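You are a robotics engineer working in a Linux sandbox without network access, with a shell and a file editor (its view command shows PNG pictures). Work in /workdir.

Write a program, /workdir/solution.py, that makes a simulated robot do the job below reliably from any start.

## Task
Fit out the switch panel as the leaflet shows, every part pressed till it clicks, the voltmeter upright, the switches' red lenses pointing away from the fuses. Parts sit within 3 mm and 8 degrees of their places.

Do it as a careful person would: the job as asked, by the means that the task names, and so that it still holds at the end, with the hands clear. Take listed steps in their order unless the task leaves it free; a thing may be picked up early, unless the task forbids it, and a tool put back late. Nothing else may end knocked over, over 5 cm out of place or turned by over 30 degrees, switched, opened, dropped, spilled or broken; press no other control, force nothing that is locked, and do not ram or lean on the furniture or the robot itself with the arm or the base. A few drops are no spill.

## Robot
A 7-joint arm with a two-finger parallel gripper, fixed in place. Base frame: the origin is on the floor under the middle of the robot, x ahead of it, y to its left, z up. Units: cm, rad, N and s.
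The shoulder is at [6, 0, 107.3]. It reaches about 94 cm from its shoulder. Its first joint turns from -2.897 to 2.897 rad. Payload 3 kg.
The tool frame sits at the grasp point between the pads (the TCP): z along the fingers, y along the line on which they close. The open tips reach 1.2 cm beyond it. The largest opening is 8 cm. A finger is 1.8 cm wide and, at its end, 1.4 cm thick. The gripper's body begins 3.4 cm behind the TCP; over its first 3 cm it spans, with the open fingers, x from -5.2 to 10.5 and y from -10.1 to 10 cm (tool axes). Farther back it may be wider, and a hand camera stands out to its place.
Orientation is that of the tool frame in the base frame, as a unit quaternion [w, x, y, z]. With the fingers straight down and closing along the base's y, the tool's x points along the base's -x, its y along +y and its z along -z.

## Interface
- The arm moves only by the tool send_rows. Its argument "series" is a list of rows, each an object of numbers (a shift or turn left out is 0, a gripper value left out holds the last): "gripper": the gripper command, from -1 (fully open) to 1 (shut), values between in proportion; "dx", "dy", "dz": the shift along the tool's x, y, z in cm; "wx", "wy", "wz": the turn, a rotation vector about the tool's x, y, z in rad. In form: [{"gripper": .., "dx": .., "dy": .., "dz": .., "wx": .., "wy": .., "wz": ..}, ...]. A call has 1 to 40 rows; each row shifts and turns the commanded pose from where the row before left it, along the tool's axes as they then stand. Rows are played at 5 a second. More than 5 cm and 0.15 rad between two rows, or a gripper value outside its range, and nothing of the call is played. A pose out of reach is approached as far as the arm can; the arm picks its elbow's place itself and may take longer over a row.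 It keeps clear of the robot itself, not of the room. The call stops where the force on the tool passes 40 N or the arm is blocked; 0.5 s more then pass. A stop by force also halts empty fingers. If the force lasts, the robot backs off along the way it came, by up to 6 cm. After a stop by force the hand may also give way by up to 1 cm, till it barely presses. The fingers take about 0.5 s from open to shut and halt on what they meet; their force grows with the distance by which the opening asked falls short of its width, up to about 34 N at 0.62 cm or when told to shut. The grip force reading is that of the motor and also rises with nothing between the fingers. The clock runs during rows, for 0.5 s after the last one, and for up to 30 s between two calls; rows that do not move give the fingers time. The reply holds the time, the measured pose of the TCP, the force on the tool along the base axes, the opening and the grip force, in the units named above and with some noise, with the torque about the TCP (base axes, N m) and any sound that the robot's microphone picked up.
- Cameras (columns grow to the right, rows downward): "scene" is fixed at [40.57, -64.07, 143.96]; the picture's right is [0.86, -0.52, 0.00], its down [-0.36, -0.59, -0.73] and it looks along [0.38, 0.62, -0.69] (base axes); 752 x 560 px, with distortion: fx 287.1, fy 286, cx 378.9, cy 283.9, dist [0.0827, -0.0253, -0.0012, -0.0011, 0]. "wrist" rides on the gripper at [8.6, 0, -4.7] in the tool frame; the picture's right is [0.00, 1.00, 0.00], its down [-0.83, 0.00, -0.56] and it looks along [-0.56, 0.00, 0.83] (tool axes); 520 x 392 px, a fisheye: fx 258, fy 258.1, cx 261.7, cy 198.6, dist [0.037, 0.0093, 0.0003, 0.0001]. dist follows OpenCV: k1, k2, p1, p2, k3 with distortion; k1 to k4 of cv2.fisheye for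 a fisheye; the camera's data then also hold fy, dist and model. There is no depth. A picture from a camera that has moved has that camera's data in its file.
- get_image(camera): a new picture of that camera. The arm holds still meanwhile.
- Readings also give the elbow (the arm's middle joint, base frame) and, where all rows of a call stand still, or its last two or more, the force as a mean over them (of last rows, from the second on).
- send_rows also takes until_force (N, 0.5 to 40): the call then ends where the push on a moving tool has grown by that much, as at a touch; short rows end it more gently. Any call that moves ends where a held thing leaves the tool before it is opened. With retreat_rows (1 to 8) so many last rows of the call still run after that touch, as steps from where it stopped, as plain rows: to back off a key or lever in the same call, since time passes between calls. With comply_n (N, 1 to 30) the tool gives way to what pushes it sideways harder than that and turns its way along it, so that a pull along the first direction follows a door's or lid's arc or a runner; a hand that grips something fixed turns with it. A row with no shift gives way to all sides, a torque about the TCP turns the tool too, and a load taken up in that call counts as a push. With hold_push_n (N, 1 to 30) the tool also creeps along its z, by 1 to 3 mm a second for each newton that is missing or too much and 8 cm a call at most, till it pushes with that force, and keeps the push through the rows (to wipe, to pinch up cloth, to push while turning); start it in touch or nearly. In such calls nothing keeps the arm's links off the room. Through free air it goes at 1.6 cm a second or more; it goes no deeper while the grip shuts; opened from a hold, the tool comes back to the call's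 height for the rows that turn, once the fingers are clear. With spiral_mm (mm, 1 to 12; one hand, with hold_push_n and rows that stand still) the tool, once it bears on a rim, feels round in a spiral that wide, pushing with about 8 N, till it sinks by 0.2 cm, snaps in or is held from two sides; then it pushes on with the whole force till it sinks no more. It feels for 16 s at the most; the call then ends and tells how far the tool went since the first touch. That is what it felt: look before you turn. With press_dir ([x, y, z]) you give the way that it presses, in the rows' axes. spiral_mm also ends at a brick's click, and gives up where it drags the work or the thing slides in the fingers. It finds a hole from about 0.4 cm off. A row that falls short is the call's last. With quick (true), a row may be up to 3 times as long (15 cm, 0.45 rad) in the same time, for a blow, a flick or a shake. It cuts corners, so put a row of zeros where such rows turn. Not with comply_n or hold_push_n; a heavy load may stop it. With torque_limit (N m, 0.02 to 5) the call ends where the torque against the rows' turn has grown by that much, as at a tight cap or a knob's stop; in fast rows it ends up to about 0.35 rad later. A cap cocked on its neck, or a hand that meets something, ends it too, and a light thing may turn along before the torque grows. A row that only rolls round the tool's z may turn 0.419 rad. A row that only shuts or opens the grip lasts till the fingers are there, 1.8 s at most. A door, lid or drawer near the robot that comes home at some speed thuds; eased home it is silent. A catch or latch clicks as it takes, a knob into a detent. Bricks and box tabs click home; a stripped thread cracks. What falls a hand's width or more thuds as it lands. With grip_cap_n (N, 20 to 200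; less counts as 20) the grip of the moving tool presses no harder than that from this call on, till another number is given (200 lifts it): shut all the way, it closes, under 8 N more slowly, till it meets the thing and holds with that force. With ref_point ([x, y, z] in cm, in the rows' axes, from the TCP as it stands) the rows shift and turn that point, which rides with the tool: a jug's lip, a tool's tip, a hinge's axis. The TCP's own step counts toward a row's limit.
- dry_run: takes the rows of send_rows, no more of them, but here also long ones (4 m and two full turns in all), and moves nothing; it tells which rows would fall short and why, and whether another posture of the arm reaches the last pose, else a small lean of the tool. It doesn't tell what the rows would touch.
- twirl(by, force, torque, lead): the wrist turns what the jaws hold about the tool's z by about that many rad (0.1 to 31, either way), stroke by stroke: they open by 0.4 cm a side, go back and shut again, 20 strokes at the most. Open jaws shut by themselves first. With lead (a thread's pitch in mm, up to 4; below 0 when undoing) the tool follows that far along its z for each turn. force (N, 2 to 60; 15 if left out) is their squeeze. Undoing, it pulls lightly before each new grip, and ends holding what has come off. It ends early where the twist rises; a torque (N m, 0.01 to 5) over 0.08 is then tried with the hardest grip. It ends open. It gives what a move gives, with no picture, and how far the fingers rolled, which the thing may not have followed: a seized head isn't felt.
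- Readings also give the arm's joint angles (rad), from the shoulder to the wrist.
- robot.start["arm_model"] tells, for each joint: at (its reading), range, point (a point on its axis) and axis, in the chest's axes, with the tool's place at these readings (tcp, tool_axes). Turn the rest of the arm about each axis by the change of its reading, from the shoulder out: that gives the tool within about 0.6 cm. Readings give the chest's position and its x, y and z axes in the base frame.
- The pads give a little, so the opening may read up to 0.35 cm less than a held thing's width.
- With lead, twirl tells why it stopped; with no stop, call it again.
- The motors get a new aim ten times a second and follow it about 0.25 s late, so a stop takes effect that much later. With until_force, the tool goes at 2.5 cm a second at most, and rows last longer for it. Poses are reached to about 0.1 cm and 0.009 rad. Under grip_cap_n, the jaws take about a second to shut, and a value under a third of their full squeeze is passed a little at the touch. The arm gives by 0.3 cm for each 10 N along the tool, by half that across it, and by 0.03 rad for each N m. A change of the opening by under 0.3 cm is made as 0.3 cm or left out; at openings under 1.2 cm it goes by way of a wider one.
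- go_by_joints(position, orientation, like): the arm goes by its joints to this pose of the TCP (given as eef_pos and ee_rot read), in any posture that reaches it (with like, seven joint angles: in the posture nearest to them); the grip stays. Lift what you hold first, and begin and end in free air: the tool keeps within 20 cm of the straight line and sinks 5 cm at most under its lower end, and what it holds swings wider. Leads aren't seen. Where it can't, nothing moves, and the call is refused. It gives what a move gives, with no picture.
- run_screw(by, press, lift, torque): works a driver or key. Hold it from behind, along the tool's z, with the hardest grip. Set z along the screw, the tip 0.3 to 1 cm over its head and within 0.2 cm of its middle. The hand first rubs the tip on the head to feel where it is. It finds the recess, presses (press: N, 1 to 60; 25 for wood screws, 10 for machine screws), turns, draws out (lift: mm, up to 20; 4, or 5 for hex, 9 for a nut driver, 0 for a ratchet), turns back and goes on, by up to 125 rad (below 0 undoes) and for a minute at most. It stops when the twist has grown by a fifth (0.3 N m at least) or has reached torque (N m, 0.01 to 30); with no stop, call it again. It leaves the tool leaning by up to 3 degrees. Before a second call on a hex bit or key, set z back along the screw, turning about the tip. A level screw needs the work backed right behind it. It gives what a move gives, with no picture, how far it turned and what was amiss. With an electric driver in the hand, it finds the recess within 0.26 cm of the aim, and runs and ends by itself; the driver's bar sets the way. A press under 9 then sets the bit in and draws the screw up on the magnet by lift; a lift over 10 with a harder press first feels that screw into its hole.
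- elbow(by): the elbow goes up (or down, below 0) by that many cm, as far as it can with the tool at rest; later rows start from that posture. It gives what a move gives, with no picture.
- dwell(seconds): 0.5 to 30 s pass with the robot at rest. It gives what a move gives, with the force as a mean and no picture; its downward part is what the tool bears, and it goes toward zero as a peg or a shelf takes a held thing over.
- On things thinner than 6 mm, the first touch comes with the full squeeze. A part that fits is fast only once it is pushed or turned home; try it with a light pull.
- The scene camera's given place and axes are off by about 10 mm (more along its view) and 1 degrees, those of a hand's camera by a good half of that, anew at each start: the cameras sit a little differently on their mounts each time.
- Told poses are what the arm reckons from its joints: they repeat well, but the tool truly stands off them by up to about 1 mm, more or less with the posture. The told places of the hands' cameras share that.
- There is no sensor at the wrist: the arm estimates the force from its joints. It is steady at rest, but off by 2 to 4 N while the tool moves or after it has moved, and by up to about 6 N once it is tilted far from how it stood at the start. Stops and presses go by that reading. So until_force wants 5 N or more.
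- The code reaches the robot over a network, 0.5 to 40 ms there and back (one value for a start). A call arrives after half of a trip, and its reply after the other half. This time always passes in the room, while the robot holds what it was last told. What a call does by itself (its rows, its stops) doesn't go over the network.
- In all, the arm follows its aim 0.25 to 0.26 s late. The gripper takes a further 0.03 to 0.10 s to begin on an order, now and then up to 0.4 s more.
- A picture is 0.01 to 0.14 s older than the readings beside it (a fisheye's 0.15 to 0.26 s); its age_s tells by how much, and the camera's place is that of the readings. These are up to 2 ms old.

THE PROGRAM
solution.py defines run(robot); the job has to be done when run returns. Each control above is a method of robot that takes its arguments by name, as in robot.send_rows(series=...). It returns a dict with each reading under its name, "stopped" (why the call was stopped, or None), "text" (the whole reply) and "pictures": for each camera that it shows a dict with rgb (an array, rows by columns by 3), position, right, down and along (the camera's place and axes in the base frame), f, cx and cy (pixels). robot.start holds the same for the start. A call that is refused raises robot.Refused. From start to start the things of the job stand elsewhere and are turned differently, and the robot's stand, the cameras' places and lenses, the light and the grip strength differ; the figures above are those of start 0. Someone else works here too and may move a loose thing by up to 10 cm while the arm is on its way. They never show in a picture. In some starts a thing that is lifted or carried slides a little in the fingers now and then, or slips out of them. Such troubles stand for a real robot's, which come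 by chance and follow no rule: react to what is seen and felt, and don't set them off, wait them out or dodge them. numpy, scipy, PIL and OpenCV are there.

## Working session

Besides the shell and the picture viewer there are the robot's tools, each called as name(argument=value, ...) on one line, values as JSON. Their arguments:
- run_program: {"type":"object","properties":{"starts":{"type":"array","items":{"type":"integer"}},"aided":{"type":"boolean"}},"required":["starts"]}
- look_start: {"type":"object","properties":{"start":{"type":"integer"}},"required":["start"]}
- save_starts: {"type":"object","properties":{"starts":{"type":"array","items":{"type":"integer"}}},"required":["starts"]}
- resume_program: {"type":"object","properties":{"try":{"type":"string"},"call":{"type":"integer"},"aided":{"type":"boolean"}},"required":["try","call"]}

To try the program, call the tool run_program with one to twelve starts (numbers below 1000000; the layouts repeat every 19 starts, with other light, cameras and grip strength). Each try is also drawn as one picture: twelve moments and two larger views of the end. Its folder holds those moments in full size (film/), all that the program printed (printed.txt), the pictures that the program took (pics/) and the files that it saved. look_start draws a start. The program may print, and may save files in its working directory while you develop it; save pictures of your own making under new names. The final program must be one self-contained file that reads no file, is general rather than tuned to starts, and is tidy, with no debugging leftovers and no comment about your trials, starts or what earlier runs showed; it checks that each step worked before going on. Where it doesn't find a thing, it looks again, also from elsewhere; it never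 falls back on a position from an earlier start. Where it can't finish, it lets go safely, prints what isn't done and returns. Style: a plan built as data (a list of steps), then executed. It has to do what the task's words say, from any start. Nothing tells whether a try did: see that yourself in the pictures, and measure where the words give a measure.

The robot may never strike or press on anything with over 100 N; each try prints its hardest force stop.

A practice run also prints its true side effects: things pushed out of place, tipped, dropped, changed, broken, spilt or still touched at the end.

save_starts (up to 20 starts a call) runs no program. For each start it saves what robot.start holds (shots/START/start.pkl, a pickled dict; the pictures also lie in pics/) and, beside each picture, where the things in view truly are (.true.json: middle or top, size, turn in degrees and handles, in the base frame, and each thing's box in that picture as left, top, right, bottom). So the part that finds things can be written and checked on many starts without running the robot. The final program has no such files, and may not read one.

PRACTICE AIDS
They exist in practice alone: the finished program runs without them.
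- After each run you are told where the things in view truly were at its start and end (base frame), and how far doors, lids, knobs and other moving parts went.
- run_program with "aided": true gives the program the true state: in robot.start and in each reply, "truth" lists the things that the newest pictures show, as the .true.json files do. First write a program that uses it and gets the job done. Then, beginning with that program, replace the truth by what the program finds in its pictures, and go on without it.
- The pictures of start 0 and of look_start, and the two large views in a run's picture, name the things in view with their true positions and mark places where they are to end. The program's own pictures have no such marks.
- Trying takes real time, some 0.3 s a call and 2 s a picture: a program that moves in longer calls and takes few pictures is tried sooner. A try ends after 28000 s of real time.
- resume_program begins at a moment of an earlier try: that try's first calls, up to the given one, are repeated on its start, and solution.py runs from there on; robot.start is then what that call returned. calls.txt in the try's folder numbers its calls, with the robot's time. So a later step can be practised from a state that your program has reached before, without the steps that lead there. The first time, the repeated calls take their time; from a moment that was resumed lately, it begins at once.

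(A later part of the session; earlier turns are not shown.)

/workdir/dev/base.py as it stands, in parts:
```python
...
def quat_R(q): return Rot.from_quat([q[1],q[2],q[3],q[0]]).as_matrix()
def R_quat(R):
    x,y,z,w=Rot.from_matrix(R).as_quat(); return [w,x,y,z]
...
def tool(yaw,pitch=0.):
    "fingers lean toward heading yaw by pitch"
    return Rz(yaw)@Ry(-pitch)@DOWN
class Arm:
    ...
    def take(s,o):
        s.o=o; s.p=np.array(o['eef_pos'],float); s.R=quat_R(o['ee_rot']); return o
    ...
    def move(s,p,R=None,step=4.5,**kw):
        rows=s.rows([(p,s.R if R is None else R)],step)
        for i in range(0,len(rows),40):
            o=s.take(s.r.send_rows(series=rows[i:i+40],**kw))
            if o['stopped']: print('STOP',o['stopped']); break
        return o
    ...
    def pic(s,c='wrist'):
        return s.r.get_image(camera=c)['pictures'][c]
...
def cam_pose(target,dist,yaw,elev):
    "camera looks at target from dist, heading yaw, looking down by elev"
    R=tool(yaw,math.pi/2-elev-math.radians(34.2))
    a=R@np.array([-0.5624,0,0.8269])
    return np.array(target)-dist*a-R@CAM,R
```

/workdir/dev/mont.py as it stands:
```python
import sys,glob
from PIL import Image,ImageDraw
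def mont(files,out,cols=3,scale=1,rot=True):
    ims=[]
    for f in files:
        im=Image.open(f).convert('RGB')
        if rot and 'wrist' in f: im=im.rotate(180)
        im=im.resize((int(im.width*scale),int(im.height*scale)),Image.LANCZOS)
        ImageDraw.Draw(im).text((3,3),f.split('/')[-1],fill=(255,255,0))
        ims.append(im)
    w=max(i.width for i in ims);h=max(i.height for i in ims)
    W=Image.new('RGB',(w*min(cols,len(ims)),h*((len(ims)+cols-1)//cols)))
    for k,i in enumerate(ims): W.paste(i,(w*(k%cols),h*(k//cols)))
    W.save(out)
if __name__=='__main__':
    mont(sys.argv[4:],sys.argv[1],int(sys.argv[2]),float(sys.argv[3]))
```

View /tmp/m.png

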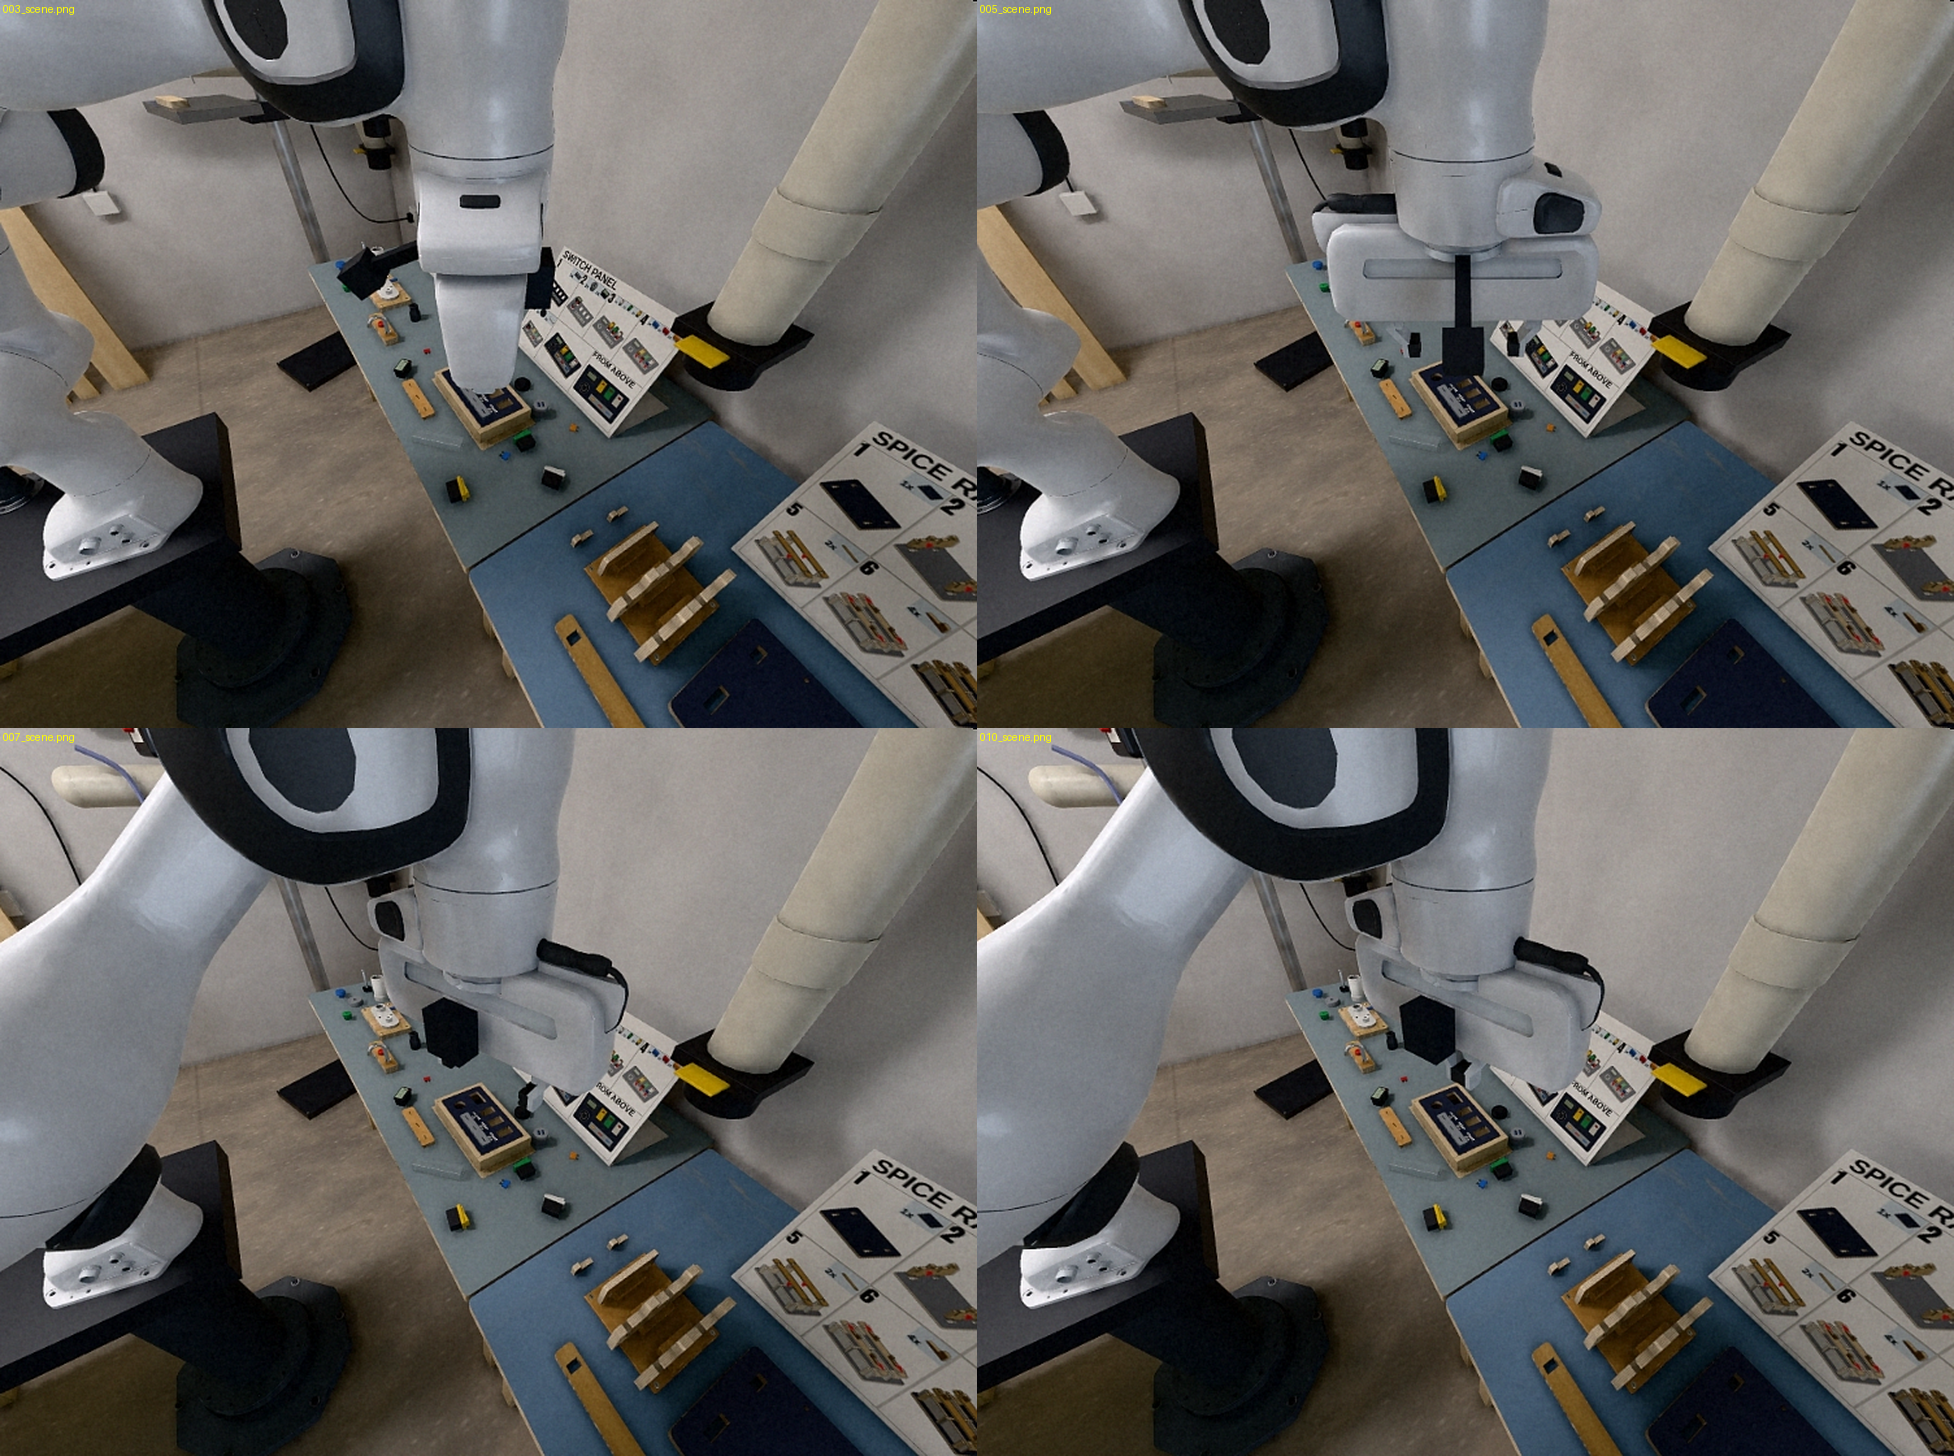

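View /tmp/m2.png

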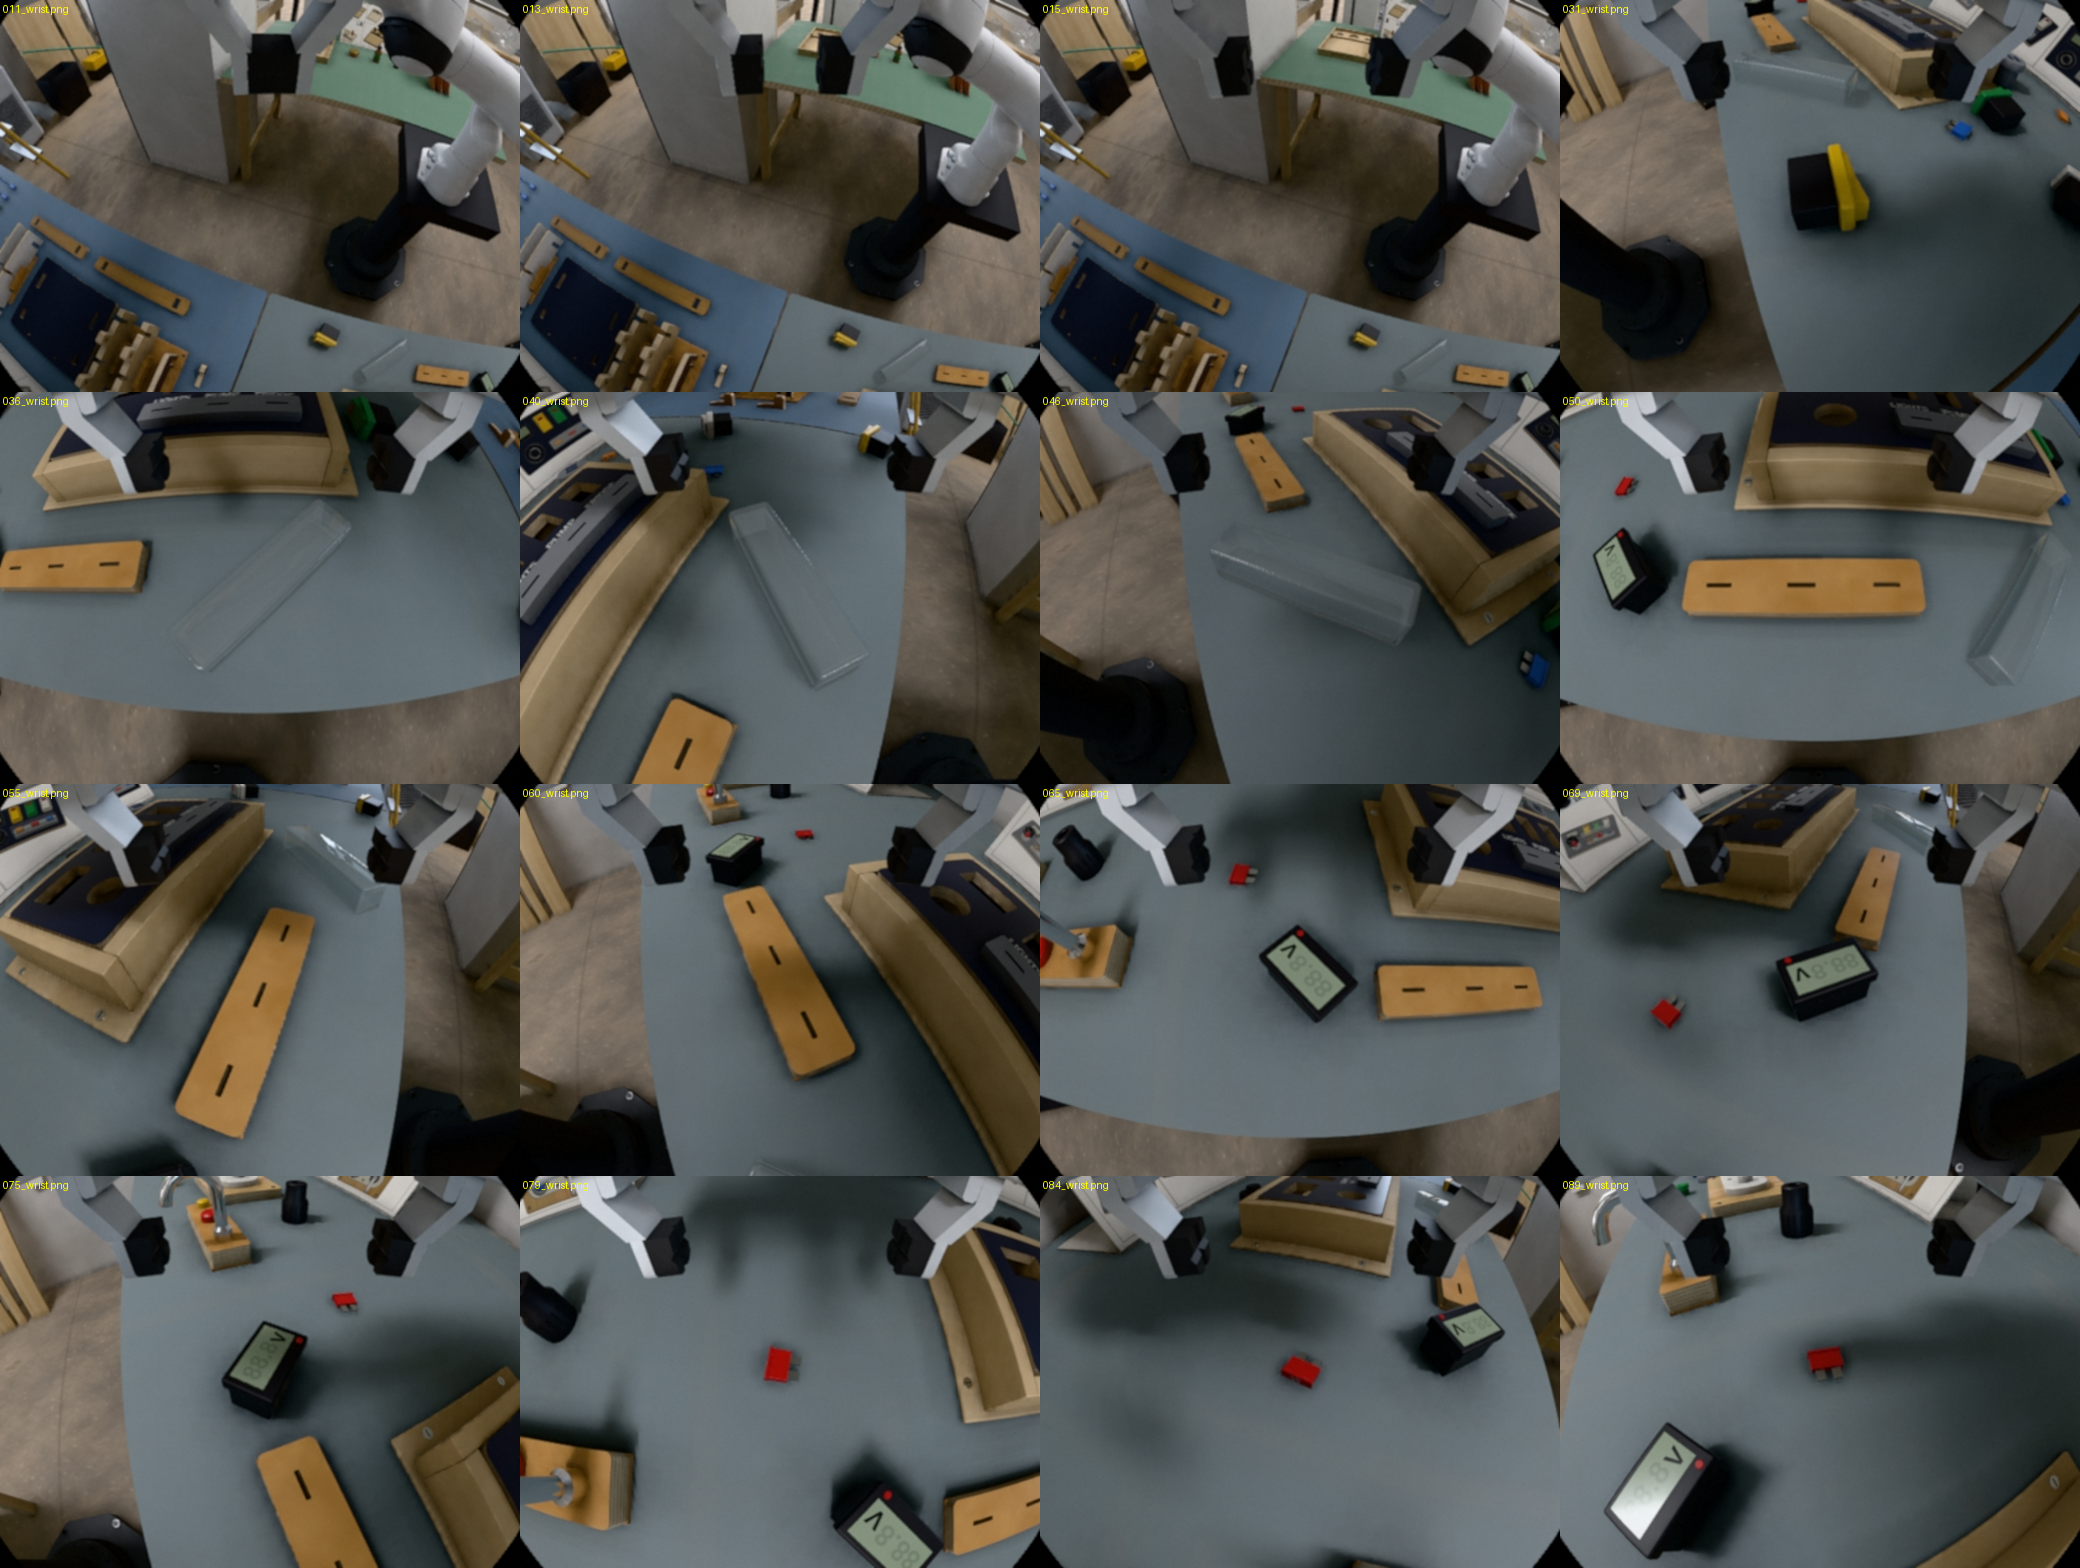

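```bash
cd /workdir/dev && cat > kin.py <<'EOF'
SHOULDER=np.array([6.,0,107.3])
Q_LOW=np.array([-2.862,-1.728,-2.862,0.105,-2.862,-0.576,-3.648])
Q_HIGH=np.array([2.862,1.728,2.862,3.037,2.862,3.124,2.077])
def rot(axis,a):
    a=np.asarray(a,float); R=np.zeros(a.shape+(3,3)); i,j=(axis+1)%3,(axis+2)%3
    R[...,axis,axis]=1; R[...,i,i]=R[...,j,j]=np.cos(a); R[...,j,i]=np.sin(a); R[...,i,j]=-np.sin(a)
    return R
def fk(q):
    q=np.asarray(q,float)
    R3=rot(2,q[...,0])@rot(1,q[...,1])@rot(2,q[...,2])
    elbow=SHOULDER+R3@np.array([8.25,0,31.6])
    R4=R3@rot(1,q[...,3])
    wrist=elbow+R4@np.array([-8.25,0,38.4])
    R6=R4@rot(2,q[...,4])@rot(1,q[...,5])
    tcp=wrist+R6@np.array([-8.8,0,20.7])
    return tcp,R6@rot(2,q[...,6]),elbow,wrist
def ik(p,R,n=240):
    q7=np.linspace(Q_LOW[6],Q_HIGH[6],n)
    R6=R@rot(2,-q7)
    w=p-SHOULDER-R6@np.array([-8.8,0,20.7])
    L1,L2=math.hypot(8.25,31.6),math.hypot(8.25,38.4)
    with np.errstate(invalid='ignore',divide='ignore'):
        q4=np.arccos(((w*w).sum(1)-L1*L1-L2*L2)/(2*L1*L2))+math.atan2(8.25,31.6)+math.atan2(8.25,38.4)
        w4=np.einsum('nji,j->ni',rot(1,q4),[8.25,0,31.6])+[-8.25,0,38.4]
        w6=np.einsum('nji,nj->ni',R6,w)
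        out=[]
        for s in (1,-1):
            q6=s*np.arccos(w4[:,2]/np.hypot(w6[:,0],w6[:,2]))-np.arctan2(w6[:,0],w6[:,2])
            w5=np.einsum('nij,nj->ni',rot(1,q6),w6)
            q5=np.arctan2(w4[:,1],w4[:,0])-np.arctan2(w5[:,1],w5[:,0])
            R3=R6@rot(1,-q6)@rot(2,-q5)@rot(1,-q4)
            for t in (1,-1):
                out.append(np.stack([np.arctan2(t*R3[:,1,2],t*R3[:,0,2]),t*np.arccos(np.clip(R3[:,2,2],-1,1)),np.arctan2(t*R3[:,2,1],-t*R3[:,2,0]),q4,(q5+np.pi)%(2*np.pi)-np.pi,(q6+1.8)%(2*np.pi)-1.8,q7],1))
        q=np.concatenate(out)
        return q[((q>Q_LOW)&(q<Q_HIGH)).all(1)]
def best_q(p,R):
    q=ik(np.array(p,float),R)
    if not len(q): return None
    m=np.minimum(q-Q_LOW,Q_HIGH-q).min(1)
    e=fk(q)[2]
    c=-e[:,2]/20+np.maximum(0,0.35-m)*8+0.3*abs(q[:,2])+0.2*abs(q[:,4])
    return q[np.argmin(c)]
EOF
cat > t1.py <<'EOF'
exec(open('base.py').read()); exec(open('kin.py').read())
import pickle,json
np.set_printoptions(precision=3,suppress=True,linewidth=150)
for k in range(0,19,3):
    s=pickle.load(open(f'../shots/{k}/start.pkl','rb'))
    p,R,e,w=fk(s['arm_model']['at'])
    print(p-s['eef_pos'],e-s['elbow'],Rot.from_matrix(R.T@quat_R(s['ee_rot'])).as_rotvec())
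    q=ik(p,R); print(len(q),np.abs(fk(q)[0]-p).max(),best_q(p,R),s['joint angles'])
print(fk([-0.641, 1.063, 1.059, 1.77, -1.091, 1.011, -0.361])[0],[68.25, 16.69, 82.06])
EOF
python3 t1.py
```

```text
[0.001 0.004 0.009] [ 0.003 -0.019 -0.059] [-0.001 -0.001  0.001]
157 4.263256414560601e-14 [-0.005 -0.678 -0.003  2.74  -0.003  1.08  -0.007] [0.072, -0.679, -0.077, 2.74, -0.056, 1.082, 0.038]
[0.004 0.007 0.014] [-0.018 -0.069  0.004] [ 0. -0.  0.]
152 4.263256414560601e-14 [ 0.577 -0.602 -0.015  2.549 -0.01   1.193  0.568] [0.506, -0.602, 0.047, 2.548, 0.028, 1.194, 0.534]
[-0.026  0.006 -0.004] [ 0.001  0.056 -0.004] [-0.     0.001  0.   ]
149 4.263256414560601e-14 [ 0.697 -0.534 -0.014  2.525 -0.007  1.152  0.688] [0.841, -0.539, -0.141, 2.524, -0.079, 1.155, 0.75]
[0.016 0.018 0.019] [ 0.038 -0.022  0.034] [-0.  0. -0.]
149 4.263256414560601e-14 [-0.833 -0.579  0.018  2.556  0.011  1.164 -0.821] [-0.579, -0.592, -0.206, 2.553, -0.124, 1.171, -0.702]
[ 0.008  0.007 -0.001] [-0.007 -0.012  0.046] [-0.     0.    -0.001]
126 1.1368683772161603e-13 [ 1.09  -0.078  0.055  2.036  0.004  1.184  1.143] [1.11, -0.079, 0.035, 2.037, 0.003, 1.183, 1.145]
[0.01  0.003 0.006] [ 0.015 -0.001  0.036] [ 0.001 -0.001  0.   ]
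148 8.526512829121202e-14 [ 0.563 -0.218 -0.02   2.192 -0.006  1.167  0.544] [0.529, -0.218, 0.012, 2.192, 0.0, 1.168, 0.538]
[-0.005 -0.023 -0.008] [-0.033  0.069 -0.029] [-0.  0. -0.]
150 4.263256414560601e-14 [ 0.446 -0.36  -0.027  2.435 -0.011  1.067  0.424] [0.415, -0.36, 0.002, 2.435, 0.0, 1.066, 0.415]
[68.265 16.658 82.027] [68.25, 16.69, 82.06]
```

```bash
cd /workdir/dev && cat >> base.py <<'EOF'
def goj(a,p,R,q=None):
    q=best_q(p,R) if q is None else q
    if q is None: print('no ik',p); return None
    try:
        o=a.take(a.r.go_by_joints(position=[float(v) for v in p],orientation=[float(v) for v in R_quat(R)],like=[float(v) for v in q]))
    except a.r.Refused as e:
        print('refused',e); return None
    print('goj',np.round(q,2),o['joint angles'],np.round(a.p-p,2),o['stopped'],o['time'])
    return o
EOF
cat > e3.py <<'EOF'
def run(robot):
    a=Arm(robot)
    r=math.radians
    sc=robot.start['pictures']['scene']
    c,al,ri=sc['position'],sc['along'],sc['right']
    p=c+27*al
    z=-ri if ri[0]<0 else ri
    for sg in (1,-1):
        y=sg*al; x=np.cross(y,z); R=np.stack([x,y,z],1)
        R=Rot.from_matrix(R).as_matrix()
        if goj(a,p+6*z,R): a.pic('scene')
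    print(a.o['text'])
    goj(a,np.array([55,0,105.]),tool(0))
    t=np.array([72,-3,78.])
    for yaw,el,d,off in ((0,60,22,0),(0,85,20,0),(80,70,18,0),(-80,70,18,0),(170,60,20,0),(0,40,18,0),(0,75,15,6),(0,75,15,-5),(90,45,17,6),(-90,45,17,-6)):
        P,R=cam_pose(t+[0,off,0],d,r(yaw),r(el)); P[2]=max(P[2],84)
        if best_q(P,R) is None: print('skip',yaw,el); continue
        a.move(a.p+[0,0,max(0,92-a.p[2])])
        if goj(a,np.array([P[0],P[1],max(P[2],92)]),R):
            a.move(P,R); print(a.o['joint angles']); a.pic()
    for name,t,views in (('white',[56.2,-22.6,75.2],((30,80,12),(120,50,13),(-60,50,13),(30,40,15))),('volt',[68.3,25.1,76],((37,80,12),(37,35,15),(127,35,15))),('cap',[80.2,16.9,75],((10,35,15),(10,65,14))),('charger',[85.2,3.8,76],((0,55,15),(60,35,16))),('red',[70.6,13.1,74.3],((-59,60,12),(31,70,12)))):
        for yaw,el,d in views:
            P,R=cam_pose(t,d,r(yaw),r(el)); P[2]=max(P[2],79 if name=='white' else 82)
            if best_q(P,R) is None: print('skip',name,yaw,el); continue
            a.move(a.p+[0,0,max(0,90-a.p[2])])
            if goj(a,np.array([P[0],P[1],max(P[2],90)]),R):
                a.move(P,R,until_force=8); a.pic()
EOF
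cat base.py kin.py e3.py > ../solution.py
```

```text
(no output)
```

run_program(starts=[2])

```text
start 2: the program ran to its end; ended at 156 s after 89 calls; force stops 0; side effects: none; picture: runs/005_start2/film.png
truly, at the start (base frame, cm): battery voltmeter middle [68.3, 25.1, 75.4], turned -53.0 degrees; round charger middle [85.2, 3.8, 75.7], turned 140.0 degrees; yellow rocker switch middle [72.3, -25.1, 75.2], turned 103.0 degrees; green rocker switch middle [54.1, -0.7, 75.2], turned -86.0 degrees; white rocker switch middle [56.2, -22.6, 75.2], turned 30.0 degrees; orange blade fuse middle [83.8, -5.1, 74.3], turned 149.0 degrees; red blade fuse middle [70.6, 13.1, 74.3], turned -59.0 degrees; blue blade fuse middle [84.1, -18.5, 74.3], turned -93.0 degrees; clear fuse cover middle [57.5, -16.0, 75.2], turned 3.0 degrees; black dust cap middle [80.2, 16.9, 75.0], turned -153.0 degrees
truly, at the end (base frame, cm): battery voltmeter middle [68.3, 25.1, 75.4], turned -53.0 degrees; round charger middle [85.2, 3.8, 75.7], turned 140.0 degrees; green rocker switch middle [54.1, -0.7, 75.2], turned -86.0 degrees; white rocker switch middle [56.2, -22.6, 75.2], turned 30.0 degrees; orange blade fuse middle [83.8, -5.1, 74.3], turned 149.0 degrees; red blade fuse middle [70.6, 13.1, 74.3], turned -59.0 degrees; clear fuse cover middle [57.5, -16.0, 75.2], turned 3.0 degrees; black dust cap middle [80.2, 16.9, 75.0], turned -153.0 degrees; switch panel fascia middle [72.0, -3.0, 78.2], turned -90.0 degrees; swivel spout middle [58.7, 32.5, 79.3], turned -90.0 degrees; black riser middle [72.0, 39.0, 76.6], turned -90.0 degrees; red inlet valve middle [61.0, 38.0, 76.0], turned -90.0 degrees; leaflet middle [100.4, 1.1, 87.3], turned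 -93.0 degrees; yellow outlet valve middle [61.0, 43.0, 76.0], turned -90.0 degrees
.5
[-0.08, 0.555, 0.037, 1.754, -0.045, 0.763, -2.991]
goj [-0.05  0.32  0.    2.16  0.03  0.39 -0.08] [-0.042, 0.316, -0.007, 2.164, 0.044, 0.389, -0.087] [0.02 0.01 0.05] None 39.7
[-0.042, 0.414, -0.005, 2.164, 0.049, 0.29, -0.086]
goj [0.03 0.83 0.01 1.17 0.   1.48 0.04] [0.038, 0.827, 0.003, 1.164, 0.012, 1.485, 0.035] [0.01 0.02 0.01] None 44.0
[0.037, 0.911, 0.003, 1.196, 0.012, 1.37, 0.033]
goj [-0.1   0.84 -0.02  1.14 -0.02  1.49 -0.1 ] [-0.084, 0.846, -0.037, 1.133, -0.007, 1.497, -0.112] [-0.01 -0.09  0.  ] None 47.0
[-0.08, 0.925, -0.038, 1.169, -0.01, 1.379, -0.105]
goj [-0.04  0.51  0.01  1.76  0.24  0.9  -1.76] [-0.047, 0.51, 0.014, 1.756, 0.23, 0.897, -1.751] [ 0.   -0.02  0.01] None 51.9
[-0.056, 0.59, 0.03, 1.766, 0.244, 0.805, -1.775]
goj [-0.05  0.51 -0.    1.76 -0.24  0.88  1.67] [-0.028, 0.51, -0.031, 1.761, -0.223, 0.873, 1.66] [0.02 0.06 0.02] None 59.2
[-0.024, 0.59, -0.044, 1.772, -0.232, 0.782, 1.676]
goj [-0.24  0.45 -0.04  1.88 -0.31  1.13 -0.63] [-0.255, 0.454, -0.03, 1.873, -0.318, 1.14, -0.623] [0.01 0.04 0.  ] None 64.7
goj [-0.48  0.27  0.05  2.17  0.06  0.78 -2.57] [-0.489, 0.274, 0.061, 2.173, 0.061, 0.778, -2.567] [-0.02  0.02 -0.02] None 74.1
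goj [-0.41  0.25 -0.02  2.26 -0.1   0.56  0.71] [-0.339, 0.246, -0.082, 2.262, -0.077, 0.55, 0.695] [-0.01  0.05  0.01] None 84.2
goj [-0.48  0.2   0.01  2.34  0.49  0.5  -1.42] [-0.506, 0.199, 0.037, 2.346, 0.485, 0.49, -1.408] [-0.06  0.02  0.  ] None 92.8
goj [ 0.44  1.09 -0.03  0.75 -0.07  1.72 -0.22] [0.443, 1.087, -0.044, 0.754, -0.058, 1.71, -0.227] [-0.01 -0.02 -0.01] None 100.6
goj [ 0.39  0.42 -0.    2.09  0.33  0.29 -0.56] [0.347, 0.415, 0.037, 2.096, 0.288, 0.29, -0.531] [0.02 0.02 0.03] None 108.3
goj [ 0.25  0.67  0.03  1.54  0.36  1.1  -2.14] [0.246, 0.668, 0.024, 1.531, 0.358, 1.112, -2.142] [-0.   -0.02 -0.01] None 115.4
goj [ 0.23  0.63 -0.    1.74 -0.04  0.41  0.09] [0.234, 0.628, -0.009, 1.74, -0.031, 0.412, 0.08] [-0.03 -0.02 -0.03] None 123.4
skip cap 10 65
goj [ 0.06  1.04 -0.02  0.89  0.02  1.2   0.04] [0.066, 1.04, -0.035, 0.887, 0.03, 1.203, 0.04] [ 0.04  0.04 -0.03] None 130.3
goj [-0.04  0.83 -0.    1.32  0.43  0.87 -1.35] [-0.044, 0.827, -0.002, 1.319, 0.428, 0.869, -1.344] [ 0.01 -0.03  0.05] None 136.9
goj [0.13 0.57 0.03 1.71 0.06 0.89 1.14] [0.145, 0.565, 0.01, 1.714, 0.084, 0.892, 1.133] [-0.03 -0.03 -0.02] None 145.0
goj [ 0.22  0.76  0.01  1.34 -0.09  1.28 -0.27] [0.211, 0.764, 0.033, 1.337, -0.099, 1.281, -0.267] [-0.04  0.02 -0.04] None 152.3
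```

```bash
cd /workdir; head -c 1500 runs/005_start2/printed.txt; ls runs/005_start2/pics/*.png | xargs -n1 basename | tr '\n' ' '; python3 dev/mont.py /tmp/m.png 2 1.2 $(ls runs/005_start2/pics/*scene.png | tail -n +2)
python3 - <<'EOF'
from PIL import Image
import glob
fs=sorted(glob.glob('/workdir/runs/005_start2/pics/*wrist.png'))[-11:]
W=Image.new('RGB',(4*420,3*420))
for i,f in enumerate(fs):
    W.paste(Image.open(f).crop((262-70,198-70,262+70,198+70)).rotate(180).resize((420,420),Image.BICUBIC),(420*(i%4),420*(i//4)))
W.save('/tmp/m2.png')
EOF
```

```text
goj [ 1.98 -0.83 -1.18  2.21 -2.6   0.61 -0.58] [1.953, -0.785, -1.171, 2.206, -2.618, 0.581, -0.52] [-0.   -0.05  0.06] None 4.2
goj [ 1.83 -0.59 -1.11  2.17 -2.66  0.49 -3.43] [1.74, -0.501, -1.049, 2.159, -2.698, 0.449, -3.307] [-0.05  0.01  0.01] None 8.8
time: 8.8
eef_pos: [56.61, 34.09, 127.19]
ee_rot: [0.58, 0.046, 0.706, 0.405]
contact_force: [-0.1, 0.1, 0.6]
moment: [-0.09, 0.01, -0.13]
width: 7.99
gripper_force: 0.1
joint angles: [1.74, -0.501, -1.049, 2.159, -2.698, 0.449, -3.307]
elbow: [14.99, -10.2, 137.01]
chest position: [0.01, -0.0, 107.29]
chest axes: [[1.0, 0.0, 0.0], [0.0, 1.0, 0.0], [0.0, 0.0, 1.0]]
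goj [-0.05 -0.15  0.05  2.3   0.01  0.99 -0.01] [0.007, -0.147, -0.007, 2.293, -0.002, 0.995, 0.003] [0.02 0.   0.01] None 14.0
goj [-0.02  0.46 -0.03  1.82  0.01  0.94 -0.05] [-0.017, 0.463, -0.031, 1.813, 0.01, 0.941, -0.052] [ 0.01 -0.01  0.03] None 16.4
[-0.017, 0.466, -0.031, 1.815, 0.01, 0.934, -0.052]
skip 0 85
goj [ 0.04  0.54 -0.02  1.7  -0.28  0.97 -1.2 ] [0.014, 0.538, 0.01, 1.703, -0.302, 0.969, -1.196] [ 0.05  0.   -0.02] None 20.2
[0.017, 0.595, 0.003, 1.71, -0.318, 0.913, -1.171]
goj [-0.11  0.55 -0.    1.68  0.28  1.    1.12] [-0.086, 0.552, -0.033, 1.674, 0.298, 1.012, 1.112] [-0.01  0.04  0.01] None 25.6
[-0.091, 0.606, -0.026, 1.691, 0.319, 0.939, 1.082]
goj [-0.06  0.52  0.01  1.75 -0.02  0.79 -3.  ] [-0.08, 0.522, 0.037, 1.754, -0.035, 0.791, -2.988] [ 0.01 -0.02  0.03] None 33.5
[-0.08, 0.555, 0.037, 1.754, -0.045, 0.763, -2.991]
goj [-0.000_scene.png 000_wrist.png 002_scene.png 004_scene.png 010_wrist.png 015_wrist.png 020_wrist.png 025_wrist.png 030_wrist.png 035_wrist.png 039_wrist.png 044_wrist.png 049_wrist.png 054_wrist.png 060_wrist.png 065_wrist.png 070_wrist.png 075_wrist.png 080_wrist.png 085_wrist.png 090_wrist.png 095_wrist.png 100_wrist.png 105_wrist.png 109_wrist.png 
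```

View /tmp/m.png

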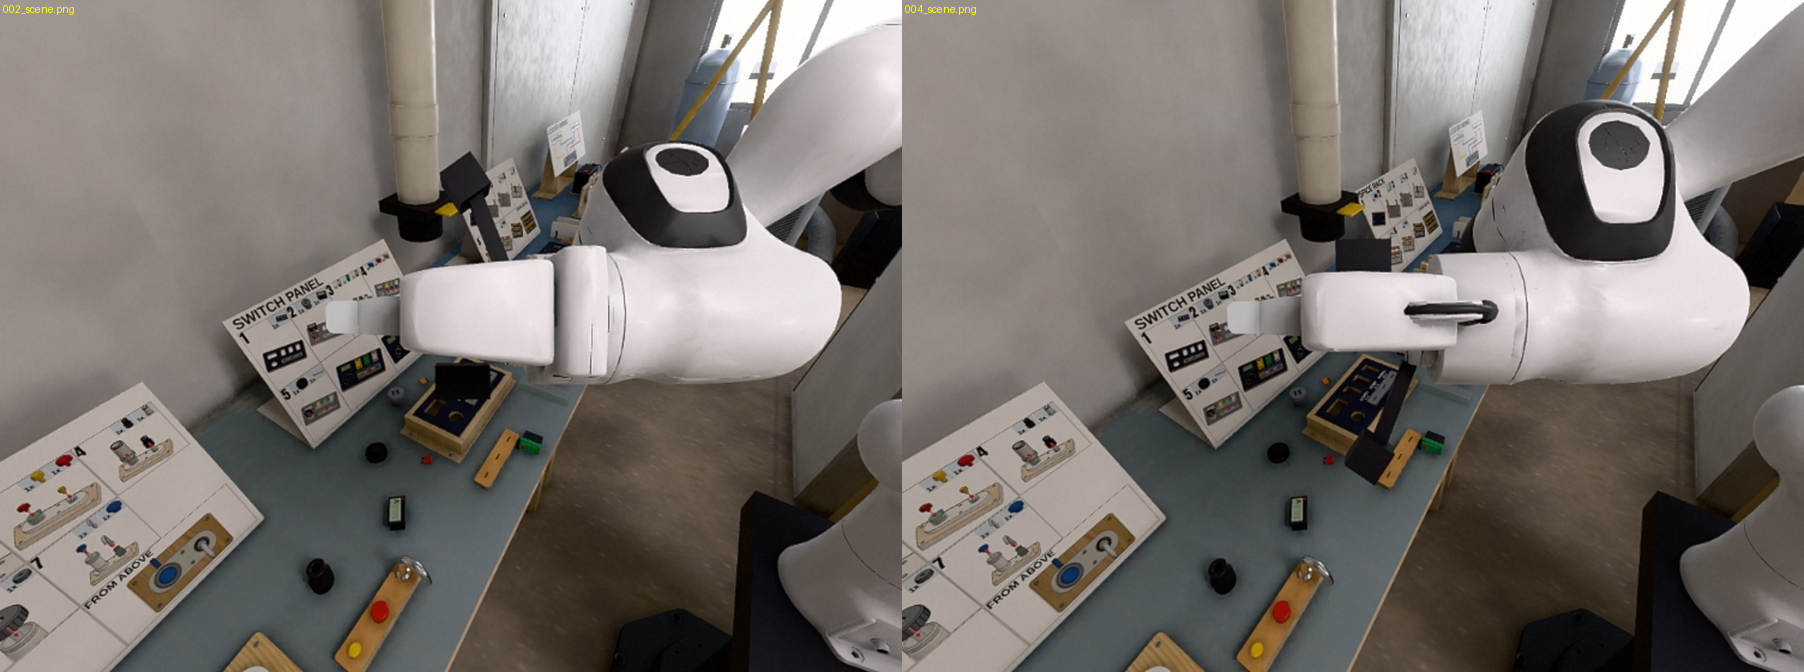

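View /tmp/m2.png

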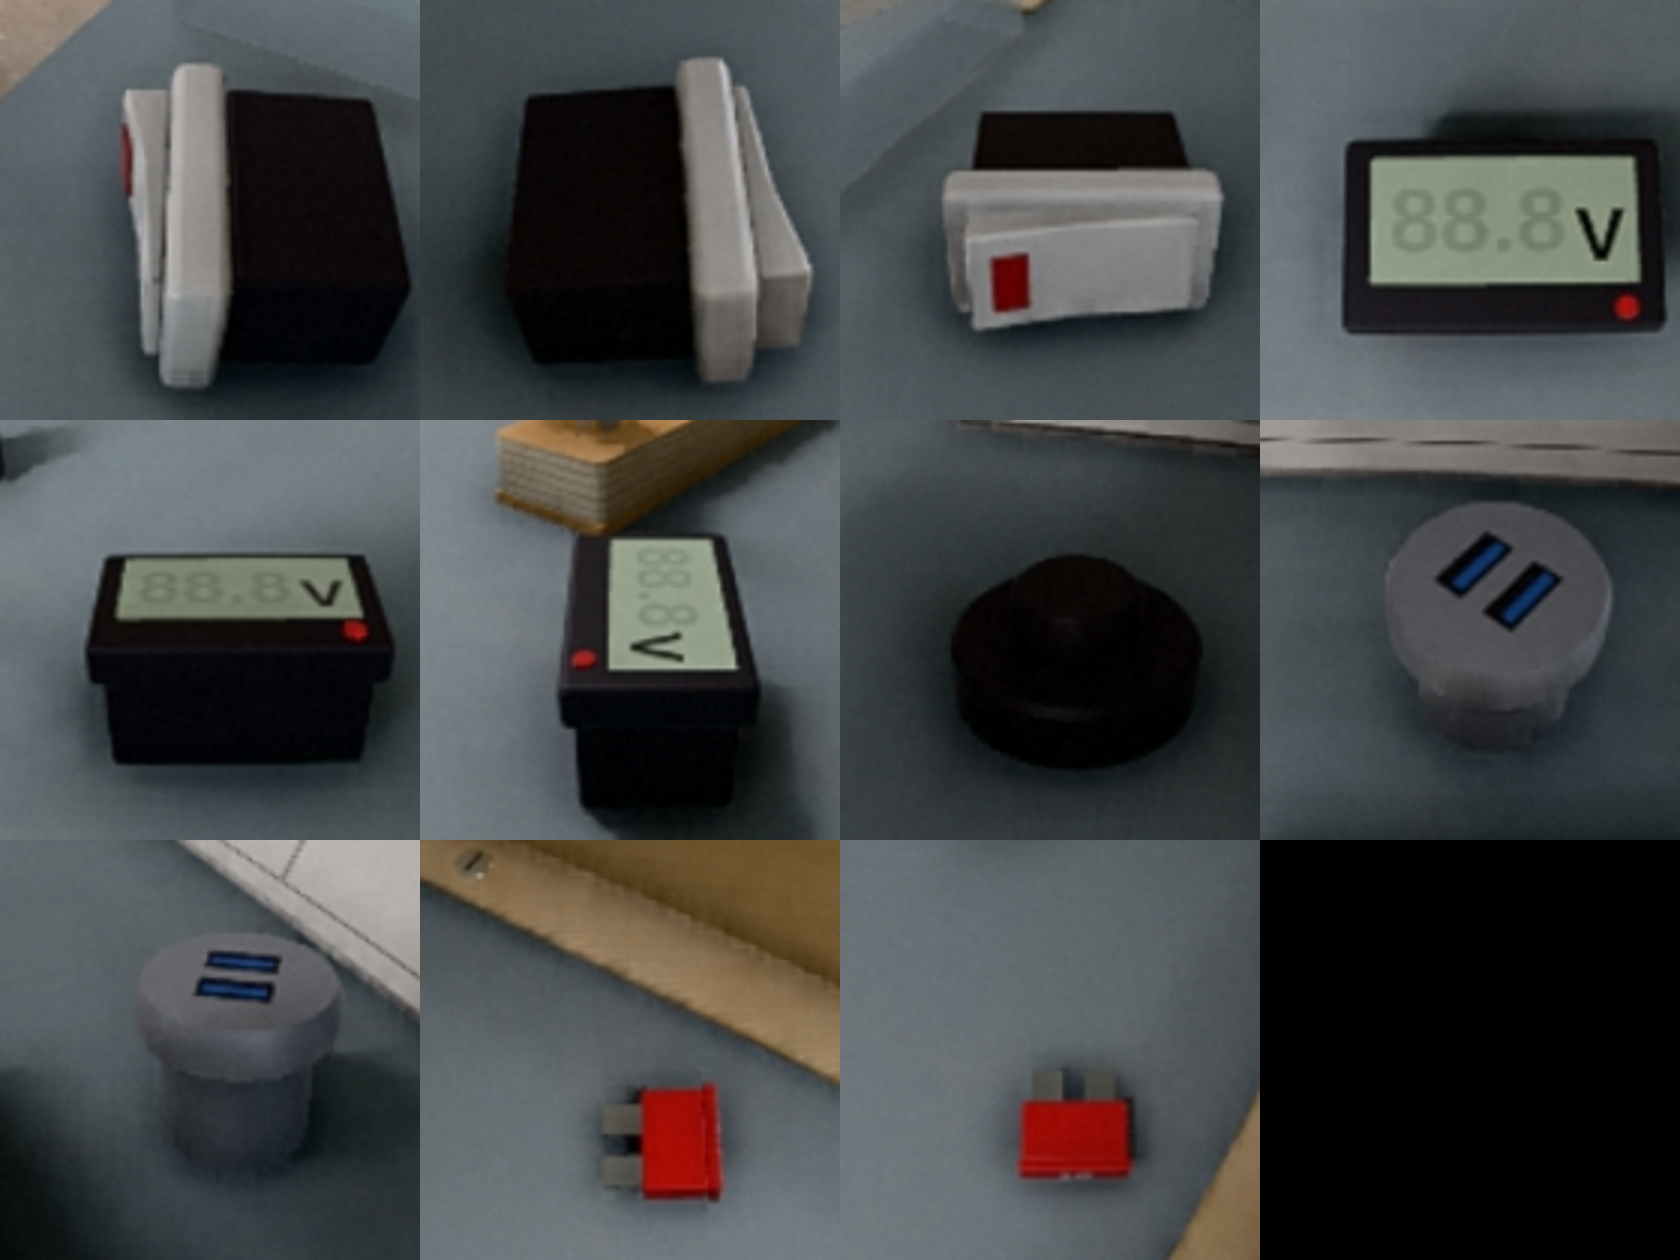

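```bash
cd /workdir/dev && cat > vis0.py <<'EOF'
import json,glob,pickle
from PIL import Image
np.set_printoptions(precision=3,suppress=True,linewidth=170)
def load(f):
    d=json.load(open(f[:-4]+'.json')); d['rgb']=np.array(Image.open(f).convert('RGB')); return d
class V0:
    def __init__(s,d):
        s.d=d; s.rgb=d['rgb']; s.p0=np.array(d['position']); s.R0=Rot.from_matrix(np.array([d['right'],d['down'],d['along']]).T).as_matrix()
        s.set(np.zeros(6))
    def set(s,c):
        s.p=s.p0+s.R0@c[:3]; s.R=s.R0@Rot.from_rotvec(c[3:]).as_matrix()
    def px(s,P):
        c=(P-s.p)@s.R; r=np.hypot(c[...,0],c[...,1])+1e-9; t=np.arctan2(r,c[...,2]); k=s.d['dist']; t2=t*t
        g=t*(1+t2*(k[0]+t2*(k[1]+t2*(k[2]+t2*k[3]))))/r
        return np.stack([s.d['cx']+s.d['f']*g*c[...,0],s.d['cy']+s.d['fy']*g*c[...,1]],-1)
    def plane(s,o,ex,ey,xr,yr,res):
        X,Y=np.meshgrid(np.arange(xr[0],xr[1],1/res),np.arange(yr[1],yr[0],-1/res))
        m=s.px(np.array(o)+X[...,None]*np.array(ex)+Y[...,None]*np.array(ey)).astype(np.float32)
        return cv2.remap(s.rgb,m[...,0],m[...,1],cv2.INTER_CUBIC)
def grid(im,xr,yr,res,gamma=0.7):
    im=(255*(im/255.)**gamma).astype(np.uint8).copy()
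    for x in range(int(np.ceil(xr[0])),int(xr[1])+1):
        u=int(round((x-xr[0])*res)); cv2.putText(im,str(x),(u-5,12),0,0.4,(255,255,0),1)
        for y in range(int(np.ceil(yr[0])),int(yr[1])+1):
            v=int(round((yr[1]-y)*res)); cv2.circle(im,(u,v),1,(255,0,255),-1)
            if x==int(np.ceil(xr[0])): cv2.putText(im,str(y),(2,v+4),0,0.4,(255,255,0),1)
    return im
EOF
cat > t2.py <<'EOF'
for f in ('base','kin','vis0'): exec(open(f+'.py').read())
for k in range(0,19,3):
    s=pickle.load(open(f'../shots/{k}/start.pkl','rb')); w=s['pictures']['wrist']
    p,R,e,_=fk(s['arm_model']['at'])
    print(R.T@(w['position']-s['eef_pos']),R.T@w['along'],R.T@w['right'],w['cx'],w['cy'],w['dist'])
fs=sorted(glob.glob('../runs/005_start2/pics/*wrist.png'))[1:10]
vs=[V0(load(f)) for f in fs]
xr,yr=(-14,14),(-16,9)
ims=[grid(vs[i].plane([72,-3,78],[0,-1,0],[1,0,0],xr,yr,34),xr,yr,34) for i in (0,3)]
Image.fromarray(np.hstack(ims)).save('/tmp/m.png')
EOF
python3 t2.py
```

```text
[ 8.573 -0.076 -4.764] [-0.563 -0.002  0.826] [-0.002  1.     0.001] 261.7 198.6 [0.037 0.009 0.    0.   ]
[ 8.581 -0.045 -4.776] [-0.562 -0.001  0.827] [-0.001  1.     0.001] 261.7 198.6 [0.037 0.009 0.    0.   ]
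[ 8.557  0.033 -4.748] [-0.563 -0.001  0.826] [-0.     1.     0.001] 261.7 198.6 [0.037 0.009 0.    0.   ]
[ 8.538 -0.052 -4.783] [-0.563  0.     0.827] [-0.001  1.    -0.001] 261.7 198.6 [0.037 0.009 0.    0.   ]
[ 8.599 -0.072 -4.762] [-0.56   0.001  0.828] [-0.     1.    -0.002] 261.7 198.6 [0.037 0.009 0.    0.   ]
[ 8.565 -0.038 -4.769] [-0.562 -0.     0.827] [-0.  1.  0.] 261.7 198.6 [0.037 0.009 0.    0.   ]
[ 8.54  -0.006 -4.751] [-0.561  0.001  0.828] [-0.     1.    -0.001] 261.7 198.6 [0.037 0.009 0.    0.   ]
```

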